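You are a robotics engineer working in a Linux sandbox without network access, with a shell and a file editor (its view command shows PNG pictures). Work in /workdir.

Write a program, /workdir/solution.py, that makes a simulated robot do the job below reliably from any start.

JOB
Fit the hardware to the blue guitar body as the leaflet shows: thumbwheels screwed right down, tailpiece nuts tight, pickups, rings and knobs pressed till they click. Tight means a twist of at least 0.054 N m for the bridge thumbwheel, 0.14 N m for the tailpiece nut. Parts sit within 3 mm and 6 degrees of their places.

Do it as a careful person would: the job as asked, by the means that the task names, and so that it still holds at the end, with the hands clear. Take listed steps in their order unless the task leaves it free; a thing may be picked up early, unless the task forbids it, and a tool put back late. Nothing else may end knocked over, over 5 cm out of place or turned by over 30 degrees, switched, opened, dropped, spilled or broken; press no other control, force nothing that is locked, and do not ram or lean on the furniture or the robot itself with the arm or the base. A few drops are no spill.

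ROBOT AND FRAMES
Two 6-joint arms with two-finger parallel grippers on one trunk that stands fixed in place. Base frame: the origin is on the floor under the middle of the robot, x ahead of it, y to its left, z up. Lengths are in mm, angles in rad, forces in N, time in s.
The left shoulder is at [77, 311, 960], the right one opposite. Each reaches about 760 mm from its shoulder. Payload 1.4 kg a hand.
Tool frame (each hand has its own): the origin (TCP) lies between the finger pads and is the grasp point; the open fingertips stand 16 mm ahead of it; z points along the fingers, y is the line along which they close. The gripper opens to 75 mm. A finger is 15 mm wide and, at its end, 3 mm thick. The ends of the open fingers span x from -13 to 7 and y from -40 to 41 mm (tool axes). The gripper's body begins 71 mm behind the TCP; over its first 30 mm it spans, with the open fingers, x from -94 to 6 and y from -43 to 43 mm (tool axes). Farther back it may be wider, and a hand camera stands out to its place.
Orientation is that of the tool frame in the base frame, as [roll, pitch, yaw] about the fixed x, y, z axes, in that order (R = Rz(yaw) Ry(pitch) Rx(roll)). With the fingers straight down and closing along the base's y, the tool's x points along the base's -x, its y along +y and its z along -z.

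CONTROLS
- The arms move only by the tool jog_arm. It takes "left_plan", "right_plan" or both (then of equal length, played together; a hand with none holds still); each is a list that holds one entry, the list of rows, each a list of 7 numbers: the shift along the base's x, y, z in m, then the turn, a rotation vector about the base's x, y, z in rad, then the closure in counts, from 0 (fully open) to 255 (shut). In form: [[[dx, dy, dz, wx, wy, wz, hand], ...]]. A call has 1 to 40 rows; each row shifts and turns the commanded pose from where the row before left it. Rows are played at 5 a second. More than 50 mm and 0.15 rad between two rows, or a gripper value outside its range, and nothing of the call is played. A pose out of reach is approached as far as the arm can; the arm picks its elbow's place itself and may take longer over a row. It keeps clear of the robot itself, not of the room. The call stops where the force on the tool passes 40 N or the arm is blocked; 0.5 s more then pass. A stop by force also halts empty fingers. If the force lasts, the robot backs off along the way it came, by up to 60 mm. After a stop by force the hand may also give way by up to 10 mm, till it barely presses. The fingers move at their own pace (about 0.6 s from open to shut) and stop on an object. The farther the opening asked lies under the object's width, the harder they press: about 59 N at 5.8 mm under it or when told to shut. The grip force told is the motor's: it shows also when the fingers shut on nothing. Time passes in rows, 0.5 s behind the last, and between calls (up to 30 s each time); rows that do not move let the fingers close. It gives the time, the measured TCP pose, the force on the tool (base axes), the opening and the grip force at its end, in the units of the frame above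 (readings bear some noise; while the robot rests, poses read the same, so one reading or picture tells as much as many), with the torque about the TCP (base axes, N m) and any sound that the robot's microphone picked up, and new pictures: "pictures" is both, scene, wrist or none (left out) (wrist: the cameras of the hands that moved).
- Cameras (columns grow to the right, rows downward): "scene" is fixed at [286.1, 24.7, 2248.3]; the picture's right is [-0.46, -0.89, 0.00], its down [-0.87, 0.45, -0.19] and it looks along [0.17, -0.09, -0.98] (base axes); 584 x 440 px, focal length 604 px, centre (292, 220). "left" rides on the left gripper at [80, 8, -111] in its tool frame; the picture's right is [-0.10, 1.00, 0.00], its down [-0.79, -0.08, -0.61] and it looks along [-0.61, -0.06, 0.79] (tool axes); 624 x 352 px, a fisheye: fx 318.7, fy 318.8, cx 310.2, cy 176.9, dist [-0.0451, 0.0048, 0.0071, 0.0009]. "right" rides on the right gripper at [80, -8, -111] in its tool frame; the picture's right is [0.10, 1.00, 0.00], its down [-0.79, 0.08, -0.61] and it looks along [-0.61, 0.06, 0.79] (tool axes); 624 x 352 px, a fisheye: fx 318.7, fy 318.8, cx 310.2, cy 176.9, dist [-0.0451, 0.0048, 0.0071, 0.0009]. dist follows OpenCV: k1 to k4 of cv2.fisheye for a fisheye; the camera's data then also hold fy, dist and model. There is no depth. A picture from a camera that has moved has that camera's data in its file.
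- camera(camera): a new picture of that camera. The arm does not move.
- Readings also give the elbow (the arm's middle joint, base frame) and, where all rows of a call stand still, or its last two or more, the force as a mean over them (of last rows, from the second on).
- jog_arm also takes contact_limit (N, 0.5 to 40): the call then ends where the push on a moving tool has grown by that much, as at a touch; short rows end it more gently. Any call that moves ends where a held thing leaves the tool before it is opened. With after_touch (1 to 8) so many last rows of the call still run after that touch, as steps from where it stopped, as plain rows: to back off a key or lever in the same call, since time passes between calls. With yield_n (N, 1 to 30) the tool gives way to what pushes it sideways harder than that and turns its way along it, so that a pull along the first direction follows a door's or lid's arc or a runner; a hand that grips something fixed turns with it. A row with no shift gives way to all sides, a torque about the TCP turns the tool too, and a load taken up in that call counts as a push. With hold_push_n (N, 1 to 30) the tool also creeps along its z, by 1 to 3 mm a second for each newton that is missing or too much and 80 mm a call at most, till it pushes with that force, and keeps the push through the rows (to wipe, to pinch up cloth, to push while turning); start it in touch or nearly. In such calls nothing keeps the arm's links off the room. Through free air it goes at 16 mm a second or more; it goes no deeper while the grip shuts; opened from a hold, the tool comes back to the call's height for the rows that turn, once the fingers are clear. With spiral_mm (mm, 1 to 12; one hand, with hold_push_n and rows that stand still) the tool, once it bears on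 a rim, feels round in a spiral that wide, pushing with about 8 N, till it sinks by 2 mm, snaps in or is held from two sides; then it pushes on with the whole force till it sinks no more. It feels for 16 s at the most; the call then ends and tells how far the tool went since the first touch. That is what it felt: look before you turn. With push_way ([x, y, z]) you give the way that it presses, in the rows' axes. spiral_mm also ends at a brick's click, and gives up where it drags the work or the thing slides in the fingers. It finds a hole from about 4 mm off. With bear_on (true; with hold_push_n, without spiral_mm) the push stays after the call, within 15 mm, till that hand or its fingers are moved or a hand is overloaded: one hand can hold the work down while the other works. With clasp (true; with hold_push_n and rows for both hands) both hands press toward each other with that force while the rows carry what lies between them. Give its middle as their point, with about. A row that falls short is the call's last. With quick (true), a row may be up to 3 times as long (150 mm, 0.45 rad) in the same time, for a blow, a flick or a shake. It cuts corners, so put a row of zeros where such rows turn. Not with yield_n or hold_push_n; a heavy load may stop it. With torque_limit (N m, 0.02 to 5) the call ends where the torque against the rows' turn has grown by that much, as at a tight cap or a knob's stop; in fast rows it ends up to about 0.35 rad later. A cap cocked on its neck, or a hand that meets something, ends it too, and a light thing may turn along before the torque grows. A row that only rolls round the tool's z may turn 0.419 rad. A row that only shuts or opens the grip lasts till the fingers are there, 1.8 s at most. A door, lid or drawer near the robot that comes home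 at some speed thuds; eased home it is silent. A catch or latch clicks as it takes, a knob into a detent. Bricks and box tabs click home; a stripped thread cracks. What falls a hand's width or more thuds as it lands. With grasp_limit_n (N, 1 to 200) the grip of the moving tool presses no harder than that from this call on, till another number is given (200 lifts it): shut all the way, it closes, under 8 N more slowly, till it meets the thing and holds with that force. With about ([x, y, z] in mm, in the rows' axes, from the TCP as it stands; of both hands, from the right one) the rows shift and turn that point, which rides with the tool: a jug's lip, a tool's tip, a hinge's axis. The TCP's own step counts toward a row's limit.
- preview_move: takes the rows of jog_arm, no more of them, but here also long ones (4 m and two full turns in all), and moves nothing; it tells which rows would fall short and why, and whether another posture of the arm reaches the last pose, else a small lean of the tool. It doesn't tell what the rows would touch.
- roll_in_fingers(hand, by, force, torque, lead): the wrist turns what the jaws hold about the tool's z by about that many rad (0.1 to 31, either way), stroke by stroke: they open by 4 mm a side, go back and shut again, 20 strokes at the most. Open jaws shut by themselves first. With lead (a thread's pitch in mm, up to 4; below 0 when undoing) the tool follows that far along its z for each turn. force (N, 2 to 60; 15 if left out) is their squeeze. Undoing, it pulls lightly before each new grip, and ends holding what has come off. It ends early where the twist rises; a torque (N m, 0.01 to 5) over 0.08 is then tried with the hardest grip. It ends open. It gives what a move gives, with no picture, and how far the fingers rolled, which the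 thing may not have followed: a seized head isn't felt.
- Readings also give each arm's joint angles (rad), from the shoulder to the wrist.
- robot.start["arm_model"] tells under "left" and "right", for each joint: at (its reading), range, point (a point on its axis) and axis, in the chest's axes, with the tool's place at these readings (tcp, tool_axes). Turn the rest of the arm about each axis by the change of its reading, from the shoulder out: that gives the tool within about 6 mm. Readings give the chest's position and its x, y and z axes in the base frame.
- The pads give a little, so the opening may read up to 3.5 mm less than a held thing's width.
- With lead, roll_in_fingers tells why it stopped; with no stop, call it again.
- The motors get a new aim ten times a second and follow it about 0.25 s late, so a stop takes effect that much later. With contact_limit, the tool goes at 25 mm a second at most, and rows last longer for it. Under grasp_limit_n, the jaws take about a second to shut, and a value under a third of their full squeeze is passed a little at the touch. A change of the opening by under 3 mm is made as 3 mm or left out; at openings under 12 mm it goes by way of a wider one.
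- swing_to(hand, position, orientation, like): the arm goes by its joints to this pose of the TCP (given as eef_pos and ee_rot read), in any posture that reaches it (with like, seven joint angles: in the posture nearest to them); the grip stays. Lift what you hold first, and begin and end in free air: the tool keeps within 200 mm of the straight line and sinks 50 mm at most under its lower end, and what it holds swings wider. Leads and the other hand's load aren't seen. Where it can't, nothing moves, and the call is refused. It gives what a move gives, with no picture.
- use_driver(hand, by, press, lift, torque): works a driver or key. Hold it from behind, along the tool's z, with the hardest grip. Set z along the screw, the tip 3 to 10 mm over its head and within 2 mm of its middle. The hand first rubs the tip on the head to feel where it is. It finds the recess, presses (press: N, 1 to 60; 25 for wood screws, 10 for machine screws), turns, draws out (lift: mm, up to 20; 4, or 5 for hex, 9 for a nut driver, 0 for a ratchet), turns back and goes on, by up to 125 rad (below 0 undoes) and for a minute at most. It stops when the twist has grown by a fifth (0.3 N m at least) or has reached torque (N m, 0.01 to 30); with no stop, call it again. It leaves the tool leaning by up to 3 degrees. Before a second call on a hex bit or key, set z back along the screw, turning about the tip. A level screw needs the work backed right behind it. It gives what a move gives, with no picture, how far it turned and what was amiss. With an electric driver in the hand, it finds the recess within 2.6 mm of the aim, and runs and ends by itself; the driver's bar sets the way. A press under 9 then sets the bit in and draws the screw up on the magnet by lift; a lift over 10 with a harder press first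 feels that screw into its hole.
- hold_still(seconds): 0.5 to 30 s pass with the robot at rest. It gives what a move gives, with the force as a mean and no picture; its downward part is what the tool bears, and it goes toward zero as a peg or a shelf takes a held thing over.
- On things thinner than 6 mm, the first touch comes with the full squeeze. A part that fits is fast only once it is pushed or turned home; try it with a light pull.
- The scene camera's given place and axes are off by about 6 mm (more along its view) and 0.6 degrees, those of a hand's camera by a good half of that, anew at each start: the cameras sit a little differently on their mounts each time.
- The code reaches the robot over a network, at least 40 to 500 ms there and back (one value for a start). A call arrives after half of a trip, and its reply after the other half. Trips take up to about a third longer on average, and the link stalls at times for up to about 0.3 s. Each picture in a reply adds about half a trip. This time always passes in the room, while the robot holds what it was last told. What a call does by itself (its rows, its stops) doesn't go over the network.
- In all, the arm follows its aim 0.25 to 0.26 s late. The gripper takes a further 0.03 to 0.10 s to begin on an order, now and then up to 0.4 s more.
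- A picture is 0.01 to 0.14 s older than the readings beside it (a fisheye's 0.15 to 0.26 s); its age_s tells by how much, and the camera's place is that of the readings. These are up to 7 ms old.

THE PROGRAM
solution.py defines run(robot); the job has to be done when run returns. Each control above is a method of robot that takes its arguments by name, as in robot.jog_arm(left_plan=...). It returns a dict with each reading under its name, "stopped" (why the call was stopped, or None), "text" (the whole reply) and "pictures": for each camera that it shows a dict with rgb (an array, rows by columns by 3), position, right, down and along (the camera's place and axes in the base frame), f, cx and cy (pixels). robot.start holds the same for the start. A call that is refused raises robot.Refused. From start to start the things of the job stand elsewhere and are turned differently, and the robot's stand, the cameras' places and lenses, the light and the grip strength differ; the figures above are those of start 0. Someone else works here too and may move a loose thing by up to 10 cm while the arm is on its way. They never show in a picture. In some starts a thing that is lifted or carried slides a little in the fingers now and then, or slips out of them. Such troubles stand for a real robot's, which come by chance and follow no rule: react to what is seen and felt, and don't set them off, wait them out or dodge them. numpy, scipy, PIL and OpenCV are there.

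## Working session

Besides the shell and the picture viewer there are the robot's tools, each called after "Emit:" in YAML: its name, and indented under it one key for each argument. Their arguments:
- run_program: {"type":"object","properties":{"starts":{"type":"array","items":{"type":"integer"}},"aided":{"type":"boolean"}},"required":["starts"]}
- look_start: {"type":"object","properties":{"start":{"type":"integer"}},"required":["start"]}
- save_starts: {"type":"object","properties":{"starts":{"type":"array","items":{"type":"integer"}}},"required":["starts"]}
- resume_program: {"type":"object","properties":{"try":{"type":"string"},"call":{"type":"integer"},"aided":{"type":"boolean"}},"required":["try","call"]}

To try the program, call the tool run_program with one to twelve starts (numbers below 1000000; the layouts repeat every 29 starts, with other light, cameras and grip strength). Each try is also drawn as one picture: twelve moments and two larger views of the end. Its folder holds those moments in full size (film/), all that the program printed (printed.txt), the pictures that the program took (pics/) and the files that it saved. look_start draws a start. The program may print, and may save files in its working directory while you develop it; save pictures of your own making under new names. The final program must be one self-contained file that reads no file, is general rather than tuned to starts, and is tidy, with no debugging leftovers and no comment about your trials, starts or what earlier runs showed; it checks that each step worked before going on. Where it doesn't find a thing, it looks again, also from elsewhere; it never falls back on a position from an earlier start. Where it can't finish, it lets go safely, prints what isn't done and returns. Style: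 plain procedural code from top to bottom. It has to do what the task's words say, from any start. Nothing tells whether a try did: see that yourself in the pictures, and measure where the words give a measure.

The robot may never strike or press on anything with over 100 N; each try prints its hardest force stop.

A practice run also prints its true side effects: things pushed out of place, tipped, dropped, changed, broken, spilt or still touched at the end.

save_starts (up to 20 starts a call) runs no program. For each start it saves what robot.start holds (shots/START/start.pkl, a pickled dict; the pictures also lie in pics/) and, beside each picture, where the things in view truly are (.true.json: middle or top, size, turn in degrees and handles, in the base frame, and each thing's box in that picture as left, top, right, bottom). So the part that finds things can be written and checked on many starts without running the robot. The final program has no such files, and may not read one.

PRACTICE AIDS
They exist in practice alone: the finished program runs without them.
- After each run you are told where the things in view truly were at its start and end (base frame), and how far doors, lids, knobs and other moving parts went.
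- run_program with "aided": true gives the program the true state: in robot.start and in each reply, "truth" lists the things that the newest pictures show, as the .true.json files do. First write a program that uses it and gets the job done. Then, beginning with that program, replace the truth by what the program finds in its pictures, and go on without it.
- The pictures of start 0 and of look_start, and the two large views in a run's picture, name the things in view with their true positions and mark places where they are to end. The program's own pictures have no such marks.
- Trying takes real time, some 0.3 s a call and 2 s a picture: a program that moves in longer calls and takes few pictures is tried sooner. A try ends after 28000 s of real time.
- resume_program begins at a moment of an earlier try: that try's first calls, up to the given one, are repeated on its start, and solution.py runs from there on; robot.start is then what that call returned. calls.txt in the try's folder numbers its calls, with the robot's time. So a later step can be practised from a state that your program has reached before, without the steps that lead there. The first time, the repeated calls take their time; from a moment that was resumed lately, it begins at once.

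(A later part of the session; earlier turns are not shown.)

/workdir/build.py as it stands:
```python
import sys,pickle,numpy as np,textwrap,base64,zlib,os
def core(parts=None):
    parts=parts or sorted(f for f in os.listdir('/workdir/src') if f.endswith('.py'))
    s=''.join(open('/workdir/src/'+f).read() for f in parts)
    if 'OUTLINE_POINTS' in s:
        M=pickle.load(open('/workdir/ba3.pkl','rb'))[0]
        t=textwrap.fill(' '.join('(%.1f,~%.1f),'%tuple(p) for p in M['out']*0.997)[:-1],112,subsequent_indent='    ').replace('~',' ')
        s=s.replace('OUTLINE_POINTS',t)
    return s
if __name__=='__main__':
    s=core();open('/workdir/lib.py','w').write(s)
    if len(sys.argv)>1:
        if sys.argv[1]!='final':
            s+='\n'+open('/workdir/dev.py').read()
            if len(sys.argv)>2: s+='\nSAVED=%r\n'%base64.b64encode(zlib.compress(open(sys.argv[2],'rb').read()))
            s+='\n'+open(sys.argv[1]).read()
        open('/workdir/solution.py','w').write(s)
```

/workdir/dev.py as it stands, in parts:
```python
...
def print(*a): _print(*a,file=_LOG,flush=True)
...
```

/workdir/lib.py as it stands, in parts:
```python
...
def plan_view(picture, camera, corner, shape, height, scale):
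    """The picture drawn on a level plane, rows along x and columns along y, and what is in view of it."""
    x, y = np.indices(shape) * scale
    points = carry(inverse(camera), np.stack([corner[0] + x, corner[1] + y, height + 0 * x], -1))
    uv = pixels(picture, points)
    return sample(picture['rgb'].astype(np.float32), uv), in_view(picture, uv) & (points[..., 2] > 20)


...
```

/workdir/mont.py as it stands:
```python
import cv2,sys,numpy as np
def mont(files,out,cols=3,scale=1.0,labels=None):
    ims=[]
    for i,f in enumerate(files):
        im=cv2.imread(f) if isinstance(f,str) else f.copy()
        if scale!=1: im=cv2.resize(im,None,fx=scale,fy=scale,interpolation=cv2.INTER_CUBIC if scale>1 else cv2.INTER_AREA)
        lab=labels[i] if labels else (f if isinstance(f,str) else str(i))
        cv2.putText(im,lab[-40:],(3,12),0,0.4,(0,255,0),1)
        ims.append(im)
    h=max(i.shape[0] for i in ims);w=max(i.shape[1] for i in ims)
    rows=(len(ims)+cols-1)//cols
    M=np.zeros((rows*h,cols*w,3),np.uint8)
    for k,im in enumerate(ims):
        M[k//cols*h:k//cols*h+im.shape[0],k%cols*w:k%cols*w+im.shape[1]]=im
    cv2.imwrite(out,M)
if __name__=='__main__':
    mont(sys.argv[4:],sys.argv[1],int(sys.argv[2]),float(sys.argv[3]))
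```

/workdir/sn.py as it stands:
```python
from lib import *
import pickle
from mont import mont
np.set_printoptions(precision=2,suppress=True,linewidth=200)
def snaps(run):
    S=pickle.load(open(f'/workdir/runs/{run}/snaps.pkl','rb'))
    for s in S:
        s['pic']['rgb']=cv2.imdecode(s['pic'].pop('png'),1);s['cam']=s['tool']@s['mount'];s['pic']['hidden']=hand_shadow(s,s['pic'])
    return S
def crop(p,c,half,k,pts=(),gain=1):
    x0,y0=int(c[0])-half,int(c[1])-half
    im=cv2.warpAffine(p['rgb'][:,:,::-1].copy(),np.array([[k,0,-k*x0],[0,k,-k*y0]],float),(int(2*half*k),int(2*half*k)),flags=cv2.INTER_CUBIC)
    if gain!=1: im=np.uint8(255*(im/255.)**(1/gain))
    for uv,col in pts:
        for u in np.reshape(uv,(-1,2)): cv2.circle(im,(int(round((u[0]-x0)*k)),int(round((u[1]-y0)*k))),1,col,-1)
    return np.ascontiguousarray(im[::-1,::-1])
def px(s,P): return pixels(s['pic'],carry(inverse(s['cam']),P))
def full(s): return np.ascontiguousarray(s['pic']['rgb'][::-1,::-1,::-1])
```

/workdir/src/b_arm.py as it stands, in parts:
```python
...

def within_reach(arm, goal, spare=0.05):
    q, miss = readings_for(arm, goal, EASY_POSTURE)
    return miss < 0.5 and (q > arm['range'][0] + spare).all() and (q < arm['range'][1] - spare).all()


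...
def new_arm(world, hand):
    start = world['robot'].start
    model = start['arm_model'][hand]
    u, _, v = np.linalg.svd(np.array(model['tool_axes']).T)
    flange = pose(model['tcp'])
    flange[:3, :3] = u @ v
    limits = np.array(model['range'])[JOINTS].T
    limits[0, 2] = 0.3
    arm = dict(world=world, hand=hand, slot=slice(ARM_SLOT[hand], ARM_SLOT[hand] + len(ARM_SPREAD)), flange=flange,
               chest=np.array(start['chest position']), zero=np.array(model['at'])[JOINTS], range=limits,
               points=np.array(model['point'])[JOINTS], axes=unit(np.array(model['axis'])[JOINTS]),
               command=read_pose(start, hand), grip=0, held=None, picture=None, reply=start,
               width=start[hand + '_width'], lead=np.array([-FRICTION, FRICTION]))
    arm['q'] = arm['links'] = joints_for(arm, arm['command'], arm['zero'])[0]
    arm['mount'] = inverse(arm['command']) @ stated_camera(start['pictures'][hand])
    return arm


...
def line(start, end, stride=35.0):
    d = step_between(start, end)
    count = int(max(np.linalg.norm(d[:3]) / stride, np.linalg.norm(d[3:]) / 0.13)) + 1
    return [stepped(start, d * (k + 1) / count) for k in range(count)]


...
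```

```bash
cd /workdir; cat runs/011_start9/log.txt | cut -c1-150 | sed 's/ F .*//'
```

```text
case 576 16 (array([-0.18,  1.01,  0.79,  1.06,  1.52, -0.17]), np.float64(2.8585429420602896e-05)) (array([-0.18,  1.06,  0.89,  0.92,  1.52, -0.17])
   . 1 6.0 r [ 569.85 -391.36  861.64] lead [ 0.06  0.8  -1.18  0.62 -0.09 -0.15]
   . 2 7.6 r [ 570.   -391.39  861.66] lead [ 0.03  0.84 -1.18  0.66 -0.24 -0.29]
   . 3 8.6 r [ 576.99 -392.65  815.04] lead [ 0.14  0.28  0.51 -0.48 -0.21 -0.19]
   . 4 9.6 r [ 569.47 -391.29  851.86] lead [ 0.04 -0.51 -0.75  0.57 -0.17 -0.23]
   . 5 10.9 r [ 569.33 -391.29  852.22] lead [ 0.06 -0.36 -0.99  0.78 -0.15 -0.22]
   . 6 12.1 r [ 577.69 -392.83  814.84] lead [ 0.03  0.18  0.65 -0.41 -0.15 -0.08]
   . 7 13.3 r [ 570.8  -391.71  853.96] lead [-0.02 -0.53 -0.27  0.42 -0.28 -0.2 ]
   . 8 14.7 r [ 570.55 -391.7   854.92] lead [ 0.05 -0.34 -0.46  0.53 -0.24 -0.13]
   . 9 16.1 r [ 577.71 -392.95  814.04] lead [ 0.13  0.29  0.23  0.   -0.11  0.01]
   . 10 17.5 r [ 570.98 -392.11  854.16] lead [ 0.1  -0.46 -0.36  0.54 -0.17 -0.09]
   . 11 18.9 r [ 570.98 -392.11  854.26] lead [ 0.1  -0.46 -0.34  0.52 -0.17 -0.09]
   . 12 20.5 r [ 577.27 -393.21  814.54] lead [ 0.13  0.46  0.03  0.05 -0.14 -0.09]
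   . 13 22.1 r [ 569.95 -391.91  854.36] lead [ 0.07 -0.22 -0.75  0.58 -0.2  -0.11]
   . 14 23.5 r [ 569.7  -391.86  854.61] lead [ 0.08 -0.03 -1.11  0.86 -0.18 -0.11]
   . 15 25.5 r [ 577.9  -393.34  813.84] lead [ 0.14 -0.15  1.05 -0.6  -0.17 -0.08]
   . 16 27.5 r [ 571.32 -392.16  855.16] lead [ 0.06 -0.59  0.13  0.19 -0.18 -0.13]
   . 17 28.9 r [ 571.49 -392.19  855.62] lead [ 0.06 -0.64  0.23  0.14 -0.18 -0.13]
smooth
   . 18 31.1 r [ 576.6  -393.12  814.04] lead [ 0.16  0.67 -0.49  0.35 -0.1   0.04]
   . 19 33.2 r [ 570.21 -392.32  852.66] lead [ 0.14 -0.36 -0.88  0.85 -0.21 -0.15]
   . 20 35.6 r [ 576.11 -393.41  812.64] lead [ 0.13  0.42 -0.31  0.19 -0.14  0.03]
   . 21 38.0 r [ 569.32 -392.18  852.96] lead [ 0.11 -0.21 -1.08  0.78 -0.14 -0.07]
   . 22 40.8 r [ 576.51 -393.49  813.84] lead [ 0.14  0.5  -0.2   0.11 -0.12  0.03]
   . 23 43.6 r [ 570.44 -392.23  852.86] lead [ 0.13 -0.58 -0.4   0.52 -0.07 -0.05]
case 576 28 (array([-0.19,  0.76,  1.29,  0.61,  1.48, -0.17]), np.float64(0.00190584481187306)) (array([-0.19,  0.84,  1.35,  0.47,  1.48, -0.17]), n
   . 24 44.6 r [ 572.34 -391.97  856.98] lead [ 0.05 -0.76  0.74 -0.24 -0.1   0.1 ]
   . 25 46.2 r [ 572.52 -392.    857.01] lead [ 0.02 -0.85  0.85 -0.37 -0.13  0.08]
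   . 26 47.2 r [ 576.42 -392.81  812.41] lead [ 0.17  0.14  0.23 -0.27 -0.12  0.12]
   . 27 48.2 r [ 569.08 -391.72  853.79] lead [ 0.1  -0.31 -0.7   0.53 -0.17  0.05]
   . 28 49.6 r [ 569.32 -391.77  854.1 ] lead [ 0.07 -0.35 -0.64  0.52 -0.16  0.08]
   . 29 50.8 r [ 575.07 -392.89  813.11] lead [ 0.05  0.46 -0.16 -0.25 -0.13  0.12]
   . 30 52.1 r [ 570.11 -391.92  855.49] lead [ 0.07 -0.47 -0.03  0.   -0.12  0.02]
   . 31 53.5 r [ 570.44 -392.22  856.38] lead [ 0.13 -0.4   0.05 -0.02 -0.07  0.07]
   . 32 54.9 r [ 576.26 -393.21  814.1 ] lead [ 0.16  0.38  0.16 -0.36  0.03  0.15]
   . 33 56.2 r [ 570.62 -392.12  854.09] lead [ 0.11 -0.69  0.05  0.15 -0.05  0.06]
   . 34 57.6 r [ 570.62 -392.12  854.19] lead [ 0.11 -0.69  0.06  0.13 -0.05  0.06]
   . 35 59.2 r [ 576.99 -393.36  813.02] lead [ 0.21  0.13  0.35 -0.28 -0.09  0.14]
   . 36 60.8 r [ 570.24 -392.41  854.28] lead [ 0.18 -0.5  -0.27  0.38  0.01  0.11]
   . 37 62.2 r [ 570.24 -392.41  854.28] lead [ 0.18 -0.51 -0.28  0.4   0.01  0.11]
   . 38 64.2 r [ 575.96 -393.53  813.91] lead [ 0.25  0.57 -0.28  0.09 -0.04  0.16]
   . 39 66.2 r [ 570.27 -392.94  855.39] lead [ 0.23 -0.24 -0.53  0.63 -0.05  0.14]
   . 40 67.5 r [ 570.4  -392.97  855.64] lead [ 0.23 -0.26 -0.48  0.6  -0.05  0.14]
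smooth
   . 41 69.7 r [ 576.33 -394.13  814.11] lead [ 0.16  0.44  0.03 -0.15 -0.04  0.19]
   . 42 71.9 r [ 568.87 -392.67  853.1 ] lead [ 0.1  -0.35 -0.78  0.64 -0.09  0.1 ]
   . 43 74.3 r [ 577.02 -394.28  814.31] lead [ 0.23  0.38  0.15 -0.1   0.02  0.25]
   . 44 76.7 r [ 570.31 -393.    853.09] lead [ 0.14 -0.72 -0.15  0.36 -0.04  0.2 ]
   . 45 79.5 r [ 577.52 -394.41  814.81] lead [ 0.23  0.31  0.4  -0.28  0.02  0.25]
   . 46 82.3 r [ 569.52 -392.78  853.28] lead [ 0.16 -0.52 -0.45  0.45  0.03  0.21]
case 430 0 (array([-0.22,  0.64,  1.46,  1.04,  1.57, -0.22]), np.float64(0.002436488351498244)) (array([-0.22,  0.73,  1.52,  0.89,  1.57, -0.22]), n
   . 47 84.9 r [ 426.52 -390.07  856.54] lead [ 0.06 -0.33 -0.22  0.61  0.46 -0.2 ]
   . 48 86.5 r [ 426.41 -390.05  856.47] lead [ 0.05 -0.33 -0.24  0.64  0.46 -0.22]
   . 49 87.5 r [ 431.65 -391.5   811.28] lead [ 0.21  0.25 -0.09  0.34  0.38 -0.05]
   . 50 88.4 r [ 426.09 -390.23  855.11] lead [ 0.03 -0.66 -0.01  0.46  0.46 -0.29]
   . 51 89.8 r [ 426.02 -390.21  855.23] lead [ 0.05 -0.59 -0.14  0.63  0.48 -0.27]
   . 52 91.0 r [ 433.22 -391.8   812.49] lead [ 0.15  0.03  0.61 -0.14  0.44 -0.17]
   . 53 92.2 r [ 425.24 -390.51  855.51] lead [ 0.13 -0.36 -0.41  0.66  0.48 -0.19]
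   . 54 93.6 r [ 425.39 -390.62  855.68] lead [ 0.14 -0.38 -0.36  0.64  0.48 -0.18]
   . 55 95.0 r [ 430.38 -391.8   811.88] lead [ 0.18  0.23  0.04 -0.12  0.36 -0.03]
   . 56 96.4 r [ 423.07 -390.18  854.9 ] lead [ 0.06 -0.12 -0.98  0.79  0.37 -0.15]
   . 57 97.8 r [ 423.19 -390.2   855.09] lead [ 0.06 -0.14 -0.93  0.75  0.38 -0.15]
   . 58 99.4 r [ 429.91 -391.72  813.09] lead [ 0.15  0.6  -0.27  0.    0.4  -0.05]
   . 59 100.9 r [ 423.99 -390.39  855.1 ] lead [ 0.07 -0.32 -0.61  0.61  0.37 -0.13]
   . 60 102.3 r [ 424.12 -390.42  855.23] lead [ 0.07 -0.34 -0.58  0.6   0.37 -0.14]
   . 61 104.3 r [ 430.6  -391.86  811.69] lead [ 0.02  0.32 -0.13  0.14  0.4  -0.07]
   . 62 106.3 r [ 425.78 -390.76  854.4 ] lead [ 0.08 -0.72 -0.11  0.56  0.39 -0.24]
   . 63 107.7 r [ 425.78 -390.76  854.5 ] lead [ 0.08 -0.71 -0.09  0.54  0.39 -0.24]
smooth
   . 64 109.9 r [ 430.81 -392.11  812.08] lead [ 0.14  0.32 -0.04  0.07  0.29 -0.07]
   . 65 112.1 r [ 423.71 -391.23  855.4 ] lead [ 0.22 -0.43 -0.39  0.34  0.28  0.02]
   . 66 114.5 r [ 430.42 -392.75  812.58] lead [ 0.23  0.42 -0.1   0.02  0.29  0.14]
   . 67 116.9 r [ 423.34 -391.12  854.9 ] lead [ 0.12 -0.38 -0.59  0.49  0.28 -0.09]
   . 68 119.7 r [ 431.46 -392.98  812.98] lead [ 0.25  0.24  0.32 -0.22  0.29  0.16]
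   . 69 122.4 r [ 424.21 -391.34  855.2 ] lead [ 0.16 -0.55 -0.23  0.31  0.28 -0.04]
```

```bash
cd /workdir; cat > solution.py <<'EOF'
def run(robot):
    f=open('log.txt','w')
    def say(t,r): print(t,r['time'],r['right_eef_pos'],r['right_joint angles'],r['right_contact_force'],r['stopped'],'reach' in r['text'],file=f,flush=True)
    say('start',robot.start)
    for k in range(8):
        say('down',robot.jog_arm(right_plan=[[[.00265,0,-.02165,0,0,0,0]]*2],pictures='none'))
        say('wait',robot.hold_still(seconds=0.5))
        say('up',robot.jog_arm(right_plan=[[[-.00265,0,.02165,0,0,0,0]]*2],pictures='none'))
        if k%2: say('wait',robot.hold_still(seconds=0.5))
    for k in range(8):
        say('higher',robot.jog_arm(right_plan=[[[0,0,.01,0,0,0,0]]],pictures='none'))
    for k in range(3):
        say('lower',robot.jog_arm(right_plan=[[[0,0,-.03,0,0,0,0]]],pictures='none'))
EOF
```

```text
(no output)
```

Emit:
resume_program:
  try: "009_start9"
  call: 113

```text
start 9: the program ran to its end; ended at 181 s after 39 calls; force stops 0; side effects: none; picture: runs/012_start9/film.png
truly, at the start (base frame, mm): saddle bridge middle [369.0, -382.0, 753.0], turned -90.0 degrees; stop tailpiece middle [370.0, -302.0, 753.0], turned -90.0 degrees; silver neck pickup middle [585.0, -383.0, 760.0], turned -90.0 degrees; pickup ring middle [480.0, -382.0, 750.0], turned -90.0 degrees; black bridge pickup middle [586.0, -303.0, 760.0], turned -90.0 degrees; pickup ring middle [481.0, -302.0, 750.0], turned -90.0 degrees; bridge thumbwheel middle [583.0, 376.0, 756.0], turned -90.0 degrees; tailpiece nut middle [535.0, 465.0, 747.0], turned 55.0 degrees; gold volume knob middle [464.0, 459.0, 748.0], turned 132.0 degrees; black tone knob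 middle [409.0, 458.0, 748.0], turned -81.0 degrees; bridge thumbwheel middle [583.0, 300.0, 756.0], turned -90.0 degrees; tailpiece nut middle [547.0, 303.0, 753.0], turned 170.0 degrees; gold volume knob middle [443.0, 300.0, 754.0], turned -90.0 degrees; black tone knob middle [349.0, 299.0, 754.0], turned -148.0 degrees; hand microphone middle [184.0, 469.0, 774.0], turned 94.0 degrees; cassette winder crank middle [190.0, 684.0, 792.0], turned to -0.0 degrees (shut 0.0, open 360.0)
truly, at the end (base frame, mm): saddle bridge middle [369.0, -382.0, 753.0], turned -90.0 degrees; stop tailpiece middle [370.0, -302.0, 753.0], turned -90.0 degrees; silver neck pickup middle [585.0, -383.0, 760.0], turned -90.0 degrees; pickup ring middle [480.0, -382.0, 750.0], turned -90.0 degrees; black bridge pickup middle [586.0, -303.0, 760.0], turned -90.0 degrees; pickup ring middle [481.0, -302.0, 750.0], turned -90.0 degrees; bridge thumbwheel middle [583.0, 376.0, 756.0], turned -90.0 degrees; tailpiece nut middle [535.0, 465.0, 747.0], turned 55.0 degrees; gold volume knob middle [464.0, 459.0, 748.0], turned 132.0 degrees; black tone knob middle [409.0, 458.0, 748.0], turned -81.0 degrees; tailpiece nut middle [547.0, 303.0, 753.0], turned 170.0 degrees; gold volume knob middle [443.0, 300.0, 754.0], turned -90.0 degrees; black tone knob middle [349.0, 299.0, 754.0], turned -148.0 degrees; pickup tray middle [473.0, -342.0, 746.0], turned -90.0 degrees; hand microphone middle [184.0, 469.0, 774.0], turned 94.0 degrees; knob tray middle [478.0, 338.0, 749.0], turned -90.0 degrees
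truly, parts that move: cassette winder crank turns from 0 (shut) to 360 (open) degrees: -0 at the start, -0 to -0 on the way, -0 at the end
```

```bash
cd /workdir; cat runs/012_start9/log.txt; ls runs/012_start9; head -5 runs/012_start9/calls.txt
```

```text
start 141.4 [579.4, -379.2, 842.3] [-0.131, 1.264, 0.0, 0.363, 1.312, 1.6, -0.12] [-1.2, -0.6, 0.4] None False
down 142.4 [584.0, -378.4, 797.2] [-0.129, 1.264, 0.0, 0.543, 1.133, 1.6, -0.12] [0.4, 0.3, 0.8] None False
wait 143.5 [582.1, -379.0, 795.3] [-0.131, 1.264, 0.0, 0.55, 1.133, 1.6, -0.12] [-6.7, 0.5, -0.5] None False
up 144.5 [576.5, -378.8, 830.0] [-0.131, 1.257, 0.0, 0.424, 1.276, 1.6, -0.122] [-4.7, 0.6, 0.5] None False
down 145.7 [584.2, -380.7, 798.7] [-0.133, 1.264, 0.0, 0.536, 1.136, 1.6, -0.122] [4.9, 0.6, -0.3] None False
wait 146.7 [584.1, -380.0, 798.0] [-0.133, 1.265, 0.0, 0.534, 1.136, 1.6, -0.122] [-2.0, 0.6, 0.7] None False
up 147.7 [578.6, -379.9, 831.6] [-0.133, 1.262, 0.0, 0.41, 1.278, 1.6, -0.122] [-0.4, 1.3, -0.3] None False
wait 148.9 [579.3, -379.4, 832.9] [-0.133, 1.262, 0.0, 0.405, 1.278, 1.6, -0.122] [5.1, -0.8, -0.5] None False
down 149.9 [582.3, -379.9, 796.2] [-0.133, 1.262, 0.0, 0.55, 1.133, 1.6, -0.122] [-11.3, 0.2, -0.3] None False
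wait 151.0 [584.4, -380.5, 797.2] [-0.133, 1.265, 0.0, 0.539, 1.131, 1.6, -0.122] [-0.1, 0.0, -0.4] None False
up 152.0 [577.8, -378.0, 830.0] [-0.129, 1.253, 0.0, 0.433, 1.265, 1.6, -0.122] [7.9, -0.4, -1.5] None False
down 153.1 [584.7, -379.9, 800.4] [-0.131, 1.25, 0.0, 0.56, 1.121, 1.6, -0.122] [-7.2, 1.7, 0.2] None False
wait 154.2 [584.7, -379.9, 800.3] [-0.131, 1.25, 0.0, 0.559, 1.122, 1.6, -0.122] [-3.0, -0.2, -1.2] None False
up 155.2 [579.2, -379.5, 836.7] [-0.133, 1.239, 0.0, 0.433, 1.265, 1.6, -0.122] [1.3, -0.9, -1.2] None False
wait 156.2 [579.6, -379.7, 836.9] [-0.133, 1.239, 0.0, 0.431, 1.265, 1.6, -0.124] [4.3, 0.2, 0.3] None False
down 157.2 [587.1, -380.2, 804.0] [-0.131, 1.264, 0.0, 0.515, 1.145, 1.6, -0.124] [5.0, -0.5, 0.5] None False
wait 158.3 [586.9, -379.9, 803.5] [-0.131, 1.265, 0.0, 0.515, 1.145, 1.6, -0.122] [-1.8, 0.3, 0.8] None False
up 159.4 [578.9, -380.1, 835.6] [-0.133, 1.276, 0.0, 0.365, 1.306, 1.6, -0.124] [-0.7, 0.6, -0.6] None False
down 160.7 [581.2, -379.6, 794.2] [-0.131, 1.267, 0.0, 0.546, 1.134, 1.6, -0.122] [-9.9, 1.3, -0.1] None False
wait 161.8 [583.5, -379.7, 796.9] [-0.131, 1.267, 0.0, 0.538, 1.134, 1.6, -0.122] [-2.8, 0.5, -0.7] None False
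up 162.7 [578.7, -379.9, 836.5] [-0.134, 1.23, 0.0, 0.452, 1.257, 1.6, -0.124] [7.1, -1.8, 1.4] None False
wait 163.8 [578.7, -379.8, 836.4] [-0.133, 1.23, 0.0, 0.452, 1.257, 1.6, -0.124] [2.4, 0.0, -0.6] None False
down 164.8 [586.9, -381.0, 806.7] [-0.133, 1.244, 0.0, 0.545, 1.129, 1.6, -0.124] [1.3, 0.1, 0.8] None False
wait 165.9 [586.8, -380.9, 806.3] [-0.133, 1.244, 0.0, 0.545, 1.129, 1.6, -0.124] [-2.2, 0.8, 0.7] None False
up 166.8 [577.6, -379.8, 834.7] [-0.133, 1.23, 0.0, 0.459, 1.255, 1.6, -0.124] [6.2, -1.3, 1.5] None False
down 167.9 [585.1, -381.0, 801.2] [-0.133, 1.255, 0.0, 0.543, 1.131, 1.6, -0.124] [-9.5, 1.5, 0.3] None False
wait 169.0 [585.0, -380.0, 800.0] [-0.131, 1.258, 0.0, 0.543, 1.131, 1.6, -0.124] [-1.7, -0.4, 0.3] None False
up 170.0 [575.9, -378.3, 827.9] [-0.131, 1.25, 0.0, 0.449, 1.262, 1.6, -0.124] [-2.0, -0.2, -1.2] None False
wait 171.1 [575.9, -379.1, 828.4] [-0.133, 1.25, 0.0, 0.447, 1.262, 1.6, -0.124] [5.1, 0.0, 0.3] None False
higher 172.3 [580.8, -379.2, 852.8] [-0.131, 1.271, 0.0, 0.305, 1.349, 1.6, -0.124] [-3.7, 0.1, 1.3] None False
higher 173.1 [579.6, -380.0, 857.6] [-0.133, 1.264, 0.0, 0.3, 1.36, 1.6, -0.124] [-3.3, -0.3, 0.5] None True
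higher 174.1 [585.4, -379.9, 875.5] [-0.131, 1.25, 0.0, 0.26, 1.37, 1.602, -0.124] [-0.7, 0.4, 2.0] None False
higher 174.9 [577.3, -379.4, 868.4] [-0.133, 1.255, 0.0, 0.274, 1.391, 1.6, -0.124] [-2.1, 0.0, 1.6] None True
higher 175.7 [575.8, -378.8, 870.2] [-0.133, 1.258, 0.0, 0.258, 1.407, 1.6, -0.124] [-0.4, -0.1, 0.7] None True
higher 176.5 [573.6, -378.5, 877.8] [-0.133, 1.241, 0.0, 0.264, 1.421, 1.6, -0.124] [-1.7, 0.5, -0.2] None False
higher 177.2 [575.6, -379.0, 883.1] [-0.133, 1.236, 0.0, 0.251, 1.419, 1.6, -0.124] [-0.6, 0.1, 1.4] None True
higher 178.0 [573.4, -378.5, 883.3] [-0.133, 1.241, 0.0, 0.241, 1.435, 1.599, -0.124] [0.8, -0.6, 1.0] None True
lower 178.8 [569.1, -378.4, 843.0] [-0.133, 1.145, 0.0, 0.595, 1.21, 1.599, -0.124] [9.0, -1.6, 0.8] None False
lower 179.8 [572.5, -379.1, 822.3] [-0.134, 1.114, 0.0, 0.738, 1.07, 1.599, -0.124] [8.8, -0.5, 0.2] None False
lower 180.6 [573.7, -378.3, 794.2] [-0.133, 1.126, 0.0, 0.826, 0.963, 1.599, -0.124] [5.5, -0.7, 0.1] None False
calls.txt
film
film.png
log.txt
pics
printed.txt
solution.py
1 3.0 s jog_arm
2 4.2 s jog_arm
3 5.2 s jog_arm
4 6.4 s jog_arm
5 7.4 s jog_arm
```

```bash
cd /workdir; sed -i 's/limits\[0, 2\] = 0.3/limits[0, 2] = 0.55/; s/def within_reach(arm, goal, spare=0.05):/def within_reach(arm, goal):/; s/    return miss < 0.5 and (q > arm\[.range.\]\[0\] + spare).all() and (q < arm\[.range.\]\[1\] - spare).all()/    spare = np.array([0.1, 0.1, 0.2, 0.08, 0.1, 0.1])\n    return miss < 0.5 and (q > arm['"'range'"'][0] + spare).all() and (q < arm['"'range'"'][1] - spare).all()/' src/b_arm.py; grep -n -A4 "def within_reach" src/b_arm.py; python3 build.py; python3 - <<'EOF'
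from sn import *
ims=[];lab=[]
for st in(3,12):
    S=snaps(f'009_start{st}');S=[s for s in S if s['hand']=='right' and s['tag']!='over'][1::2]
    for s,h in zip(S,(4,4,4,14,14)):
        c=s['est'];k=6
        im,_=plan_view(s['pic'],s['cam'],c[:2]-(60,28),(120*k,56*k),c[2]+h,1/k);im=np.uint8(255*(im.clip(0,255)/255)**0.75)[::-1,::-1,::-1].copy()
        for v in range(-60,61,10): cv2.line(im,(0,(60-v)*k),(12,(60-v)*k),(255,255,0));cv2.putText(im,str(v),(14,(60-v)*k+4),0,.35,(255,255,0))
        for v in range(-20,21,10): cv2.line(im,((28-v)*k,700),((28-v)*k,720),(255,255,0))
        ims.append(im);lab.append(s['tag'])
mont(ims,'v/a.png',5,1,lab)
EOF
```

```text
88:def within_reach(arm, goal):
89-    q, miss = readings_for(arm, goal, EASY_POSTURE)
90-    spare = np.array([0.1, 0.1, 0.2, 0.08, 0.1, 0.1])
91-    return miss < 0.5 and (q > arm['range'][0] + spare).all() and (q < arm['range'][1] - spare).all()
92-
```

View /workdir/v/a.png

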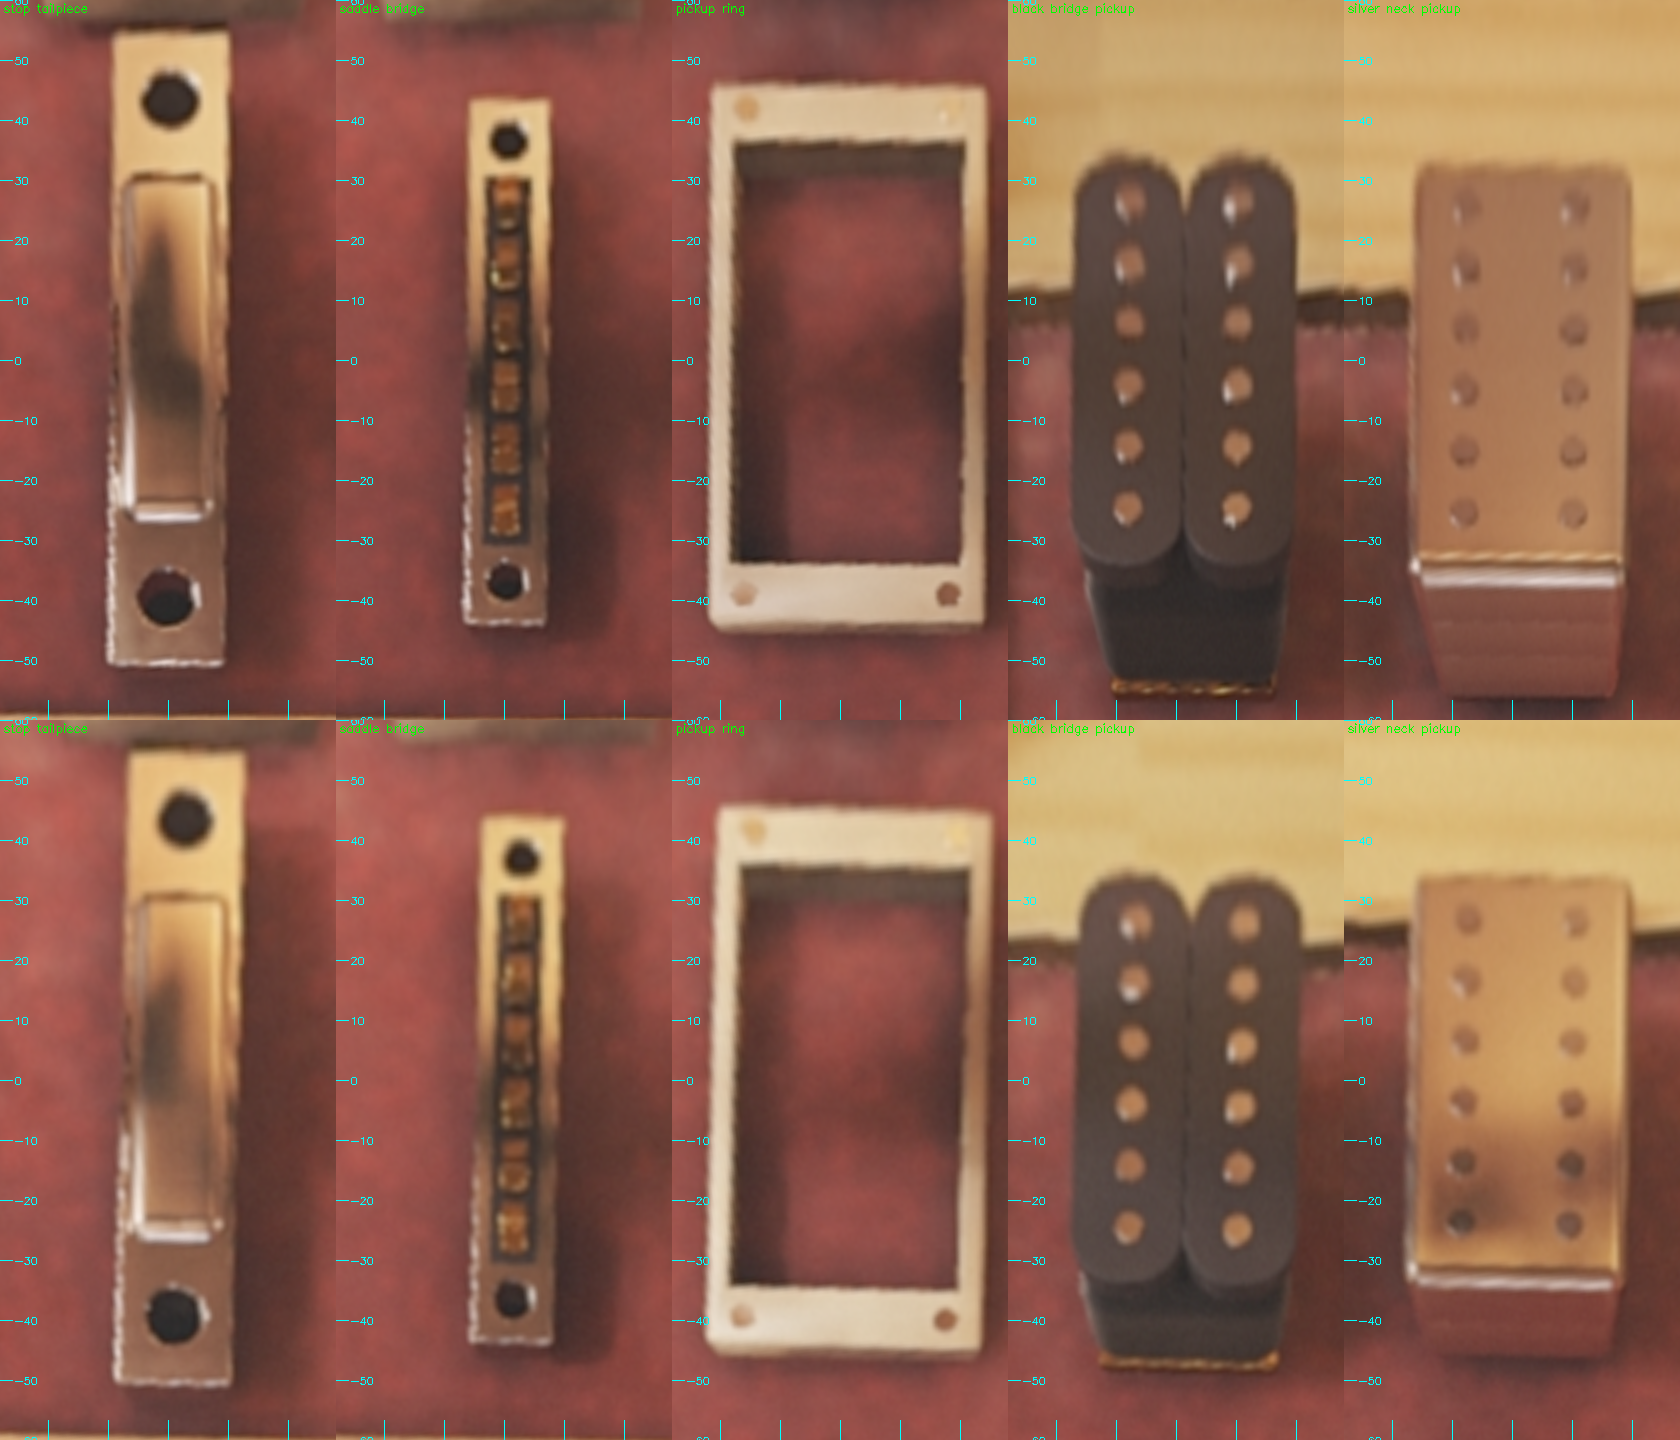

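```bash
cd /workdir; ls; wc -l src/*.py dev.py build.py sn.py; cat src/a_base.py src/b_arm.py
```

```text
ba1.pkl
ba1.py
ba2.py
ba3.pkl
ba3.py
build.py
cal1.pkl
cal1.py
cal2.py
cal3.py
cal4.py
cal5.py
cam.py
dev.py
edge.py
ex1.py
ex2.py
ex3.py
ex4.py
ex5.py
ex6.py
exlib.py
fing.pkl
fing.py
fing2.py
kin.py
lib.py
log.txt
mont.py
out0.pkl
ov.py
pics
runs
shots
show.py
sn.py
solution.py
src
start0
t1.py
v
  109 src/a_base.py
  172 src/b_arm.py
  265 src/c_see.py
   90 src/d_body.py
   46 dev.py
   17 build.py
   18 sn.py
  717 total
"""Fits the hardware to the guitar body.

The arms are soft and their readings are off by degrees, so every part is guided by the hand cameras: edge
models of the body and of the parts are fitted to the pictures, and a Kalman filter learns the arms' errors
from these fits. Poses are 4 x 4 matrices, lengths mm, angles rad.
"""
import cv2
import numpy as np
from scipy.interpolate import CubicSpline
from scipy.spatial.transform import Rotation

UP = np.array([0.0, 0.0, 1.0])
DEG = np.pi / 180


# ---------------------------------------------------------------- geometry

def pose(place=(0, 0, 0), turn=(0, 0, 0)):
    T = np.eye(4)
    T[:3, :3] = cv2.Rodrigues(np.array(turn, float))[0]
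    T[:3, 3] = place
    return T


def twist(d):
    return pose(d[:3], d[3:])


def untwist(T):
    return np.r_[T[:3, 3], Rotation.from_matrix(T[:3, :3]).as_rotvec()]


def inverse(T):
    out = np.eye(4)
    out[:3, :3] = T[:3, :3].T
    out[:3, 3] = -T[:3, 3] @ T[:3, :3]
    return out


def carry(T, points):
    return np.asarray(points, float) @ T[:3, :3].T + T[:3, 3]


def shifted(T, by):
    return pose(by) @ T


def step_between(A, B):
    """Shift and turn, in the base's axes, that take pose A to pose B."""
    return np.r_[B[:3, 3] - A[:3, 3], Rotation.from_matrix(B[:3, :3] @ A[:3, :3].T).as_rotvec()]


def stepped(A, d):
    out = pose(turn=d[3:]) @ A
    out[:3, 3] = A[:3, 3] + d[:3]
    return out


def heading(T):
    return np.arctan2(T[1, 0], T[0, 0])


def wrapped(angle, period=2 * np.pi):
    return (angle + period / 2) % period - period / 2


def unit(v):
    return v / (np.linalg.norm(v, axis=-1, keepdims=True) + 1e-12)


def hand_pose(place, yaw, lean):
    """Fingers down, leaning by `lean` toward the direction `yaw` and closing across that direction."""
    return pose(place, (0, 0, yaw)) @ pose(turn=(0, np.pi - lean, 0))


# ---------------------------------------------------------------- cameras

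def pixels(picture, points):
    """Pixels of points given in the camera's frame."""
    x, y, z = np.moveaxis(points, -1, 0)
    if 'dist' not in picture:
        return np.stack([picture['cx'] + picture['f'] * x / z, picture['cy'] + picture['f'] * y / z], -1)
    radius = np.hypot(x, y) + 1e-9
    angle = np.arctan2(radius, z)
    gain = angle * np.polyval(np.r_[picture['dist'][::-1], 1], angle ** 2) / radius
    return np.stack([picture['cx'] + picture['f'] * x * gain, picture['cy'] + picture['fy'] * y * gain], -1)


def stated_camera(picture):
    u, _, v = np.linalg.svd(np.array([picture['right'], picture['down'], picture['along']]).T)
    T = pose(picture['position'])
    T[:3, :3] = u @ v
    return T


def sample(image, uv):
    flat = uv.reshape(-1, uv.shape[-2], 2).astype(np.float32)
    values = cv2.remap(image, flat[..., 0], flat[..., 1], cv2.INTER_CUBIC, borderMode=cv2.BORDER_REPLICATE)
    return values.reshape(uv.shape[:-1] + image.shape[2:])


def in_view(picture, uv):
    """Which pixels lie inside the picture and are not hidden by the hand."""
    rows, columns = picture['rgb'].shape[:2]
    u, v = np.moveaxis(np.round(uv).astype(int), -1, 0)
    inside = (u > 3) & (u < columns - 4) & (v > 3) & (v < rows - 4)
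    if 'hidden' in picture:
        inside &= picture['hidden'][v.clip(0, rows - 1), u.clip(0, columns - 1)] == 0
    return inside


# ---------------------------------------------------------------- the arms' geometry and errors

JOINTS = [0, 1, 3, 4, 5, 6]
EASY_POSTURE = np.array([0.0, 0.8, 1.2, 1.1, 1.57, 0.0])
WORK_MIDDLE = pose((450, 0, 800))
LINK_KG = np.array([0.0, 1.3, 1.0, 0.4, 0.4, 0.9])
STIFFNESS = np.array([80.0, 80.0, 80.0, 10.0, 10.0, 10.0])      # N m per rad
FRICTION = np.array([0.14, 0.4, 0.3, 0.3, 0.25, 0.25]) * DEG    # how far a joint trails its command
BACKLASH = np.array([0.14, 0.03, 0.02, 0.05, 0.06, 0.03]) * DEG

# The filter's state holds, for each arm, the shift and tilt of its base, six joint offsets, four sags under
# load and six local joint errors; then the pose errors of the body and of the part in work.
LOCAL_SPREAD = np.array([0.05, 0.05, 0.05, 0.15, 0.15, 0.12]) * DEG
ARM_SPREAD = np.r_[12, 9, 3, np.r_[0.2, 0.7, 0.01, 0.6, 0.6, 0.6, 3, 3, 3, 0.06, 0.15, 0.4, 1] * DEG, LOCAL_SPREAD]
ARM_SLOT = {'left': 0, 'right': 22}
BODY_SLOT, PART_SLOT, STATES = 44, 50, 56


def chain(arm, q):
    """The tool's pose for these joint angles, with each joint's place and axis."""
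    T, points, axes = pose(arm['chest']), [], []
    for point, axis, angle in zip(arm['points'], arm['axes'], q - arm['zero']):
        points.append(T[:3, :3] @ point + T[:3, 3])
        axes.append(T[:3, :3] @ axis)
        joint = pose(turn=axis * angle)
        joint[:3, 3] = point - joint[:3, :3] @ point
        T = T @ joint
    return T @ arm['flange'], np.array(points), np.array(axes)


def jacobian(arm, q):
    T, points, axes = chain(arm, q)
    return T, np.c_[np.cross(axes, T[:3, 3] - points), axes].T


def joints_for(arm, goal, q=EASY_POSTURE):
    """Joint angles for a pose, and by how much they miss it."""
    weight = np.array([1, 1, 1, 200, 200, 200.0])
    for _ in range(30):
        T, J = jacobian(arm, q)
        miss, J = step_between(T, goal) * weight, J * weight[:, None]
        if np.linalg.norm(miss) < 0.01:
            break
        change = np.linalg.solve(J.T @ J + np.eye(6), J.T @ miss)
        q = np.clip(q + change * min(1, 0.4 / np.abs(change).max()), *arm['range'])
    return q, np.linalg.norm(miss)


def weight_torques(arm, q):
    T, points, axes = chain(arm, q)
    middles = np.array([points[0], points[1:3].mean(0), points[2:4].mean(0), points[4], points[5],
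                        carry(T, (-44, 0, -100))])
    return np.array([np.cross(middles[k:] - points[k], -9.81e-3 * UP) @ axes[k] @ LINK_KG[k:] for k in range(1, 5)])


def error_terms(arm, q):
    """The matrix that turns an arm's part of the filter state into errors of its joints."""
    sag = np.zeros((6, 4))
    sag[1:5] = np.diag(weight_torques(arm, q) - (11.0, 6.0, 0.6, 0.0))
    return np.c_[np.zeros((6, 6)), np.eye(6), sag, np.eye(6)]


def joint_errors(arm, q):
    return error_terms(arm, q) @ arm['world']['state'][arm['slot']]


def true_joints(arm):
    return arm['links'] + joint_errors(arm, arm['q'])


def base_error(arm):
    return WORK_MIDDLE @ twist(arm['world']['state'][arm['slot']][:6]) @ inverse(WORK_MIDDLE)


def tool(arm):
    """Where the tool truly is, as far as is known."""
    return base_error(arm) @ chain(arm, true_joints(arm))[0]


def readings_for(arm, goal, q=None):
    """The joint readings at which the tool truly has this pose, and the miss."""
    q, miss = joints_for(arm, inverse(base_error(arm)) @ goal, arm['q'] if q is None else q)
    return q - joint_errors(arm, q), miss


def within_reach(arm, goal):
    q, miss = readings_for(arm, goal, EASY_POSTURE)
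    spare = np.array([0.1, 0.1, 0.2, 0.08, 0.1, 0.1])
    return miss < 0.5 and (q > arm['range'][0] + spare).all() and (q < arm['range'][1] - spare).all()


def read_pose(reply, hand):
    return pose(reply[hand + '_eef_pos'], Rotation.from_euler('xyz', reply[hand + '_ee_rot']).as_rotvec())


def new_arm(world, hand):
    start = world['robot'].start
    model = start['arm_model'][hand]
    u, _, v = np.linalg.svd(np.array(model['tool_axes']).T)
    flange = pose(model['tcp'])
    flange[:3, :3] = u @ v
    limits = np.array(model['range'])[JOINTS].T
    limits[0, 2] = 0.55
    arm = dict(world=world, hand=hand, slot=slice(ARM_SLOT[hand], ARM_SLOT[hand] + len(ARM_SPREAD)), flange=flange,
               chest=np.array(start['chest position']), zero=np.array(model['at'])[JOINTS], range=limits,
               points=np.array(model['point'])[JOINTS], axes=unit(np.array(model['axis'])[JOINTS]),
               command=read_pose(start, hand), grip=0, held=None, picture=None, reply=start,
               width=start[hand + '_width'], lead=np.array([-FRICTION, FRICTION]))
    arm['q'] = arm['links'] = joints_for(arm, arm['command'], arm['zero'])[0]
    arm['mount'] = inverse(arm['command']) @ stated_camera(start['pictures'][hand])
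    return arm


def take_reply(arm, reply):
    """Books a reply's readings. The farther the arm went, the less its local errors are known."""
    world, hand = arm['world'], arm['hand']
    q = joints_for(arm, read_pose(reply, hand), np.array(reply[hand + '_joint angles'])[JOINTS])[0]
    kept = np.exp(-np.linalg.norm(q - arm['q']) / 0.8)
    local = np.arange(arm['slot'].stop - 6, arm['slot'].stop)
    world['state'][local] *= kept
    world['spread'][local] *= kept
    world['spread'][:, local] *= kept
    world['spread'][local, local] += (1 - kept ** 2) * LOCAL_SPREAD ** 2
    world['spread'][local, local] += (0.4 * np.minimum(np.abs(q - arm['q']), BACKLASH + 0.02 * DEG)) ** 2
    arm.update(q=q, links=np.clip(arm['links'], q - BACKLASH, q + BACKLASH), reply=reply,
               width=reply[hand + '_width'], picture=reply.get('pictures', {}).get(hand))
    return reply


# ---------------------------------------------------------------- moving

def play(arm, commands, picture=False, grips=None, **options):
    """Sends one row for each commanded pose."""
    grips = [arm['grip']] * len(commands) if grips is None else grips
    rows = []
    for command, grip in zip(commands, grips):
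        d = step_between(arm['command'], command)
        rows.append([float(v) for v in np.r_[d[:3] / 1000, d[3:]]] + [int(grip)])
        arm.update(command=command, grip=grip)
    for first in range(0, len(rows), 40):
        pictures = 'wrist' if picture and first + 40 >= len(rows) else 'none'
        plan = {arm['hand'] + '_plan': [rows[first:first + 40]]}
        reply = take_reply(arm, arm['world']['robot'].jog_arm(**plan, pictures=pictures, **options))
        if reply['stopped']:
            arm['command'] = read_pose(reply, arm['hand'])
            break
    return reply


def line(start, end, stride=35.0):
    d = step_between(start, end)
    count = int(max(np.linalg.norm(d[:3]) / stride, np.linalg.norm(d[3:]) / 0.13)) + 1
    return [stepped(start, d * (k + 1) / count) for k in range(count)]


def command_for(arm, goal):
    return chain(arm, readings_for(arm, goal)[0])[0]


def move(arm, *goals, stride=35.0, picture=False, **options):
    """Goes through true poses along straight lines."""
    commands = [arm['command']]
    for goal in goals:
        commands += line(commands[-1], command_for(arm, goal), stride)
    return play(arm, commands[1:] + commands[-1:] * picture, picture, **options)


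def set_jaws(arm, opening, picture=False, **options):
    grip = round(255 * np.clip(1 - opening / 75, 0, 1))
    return play(arm, [arm['command']] * 2, picture, [grip] * 2, **options)
```

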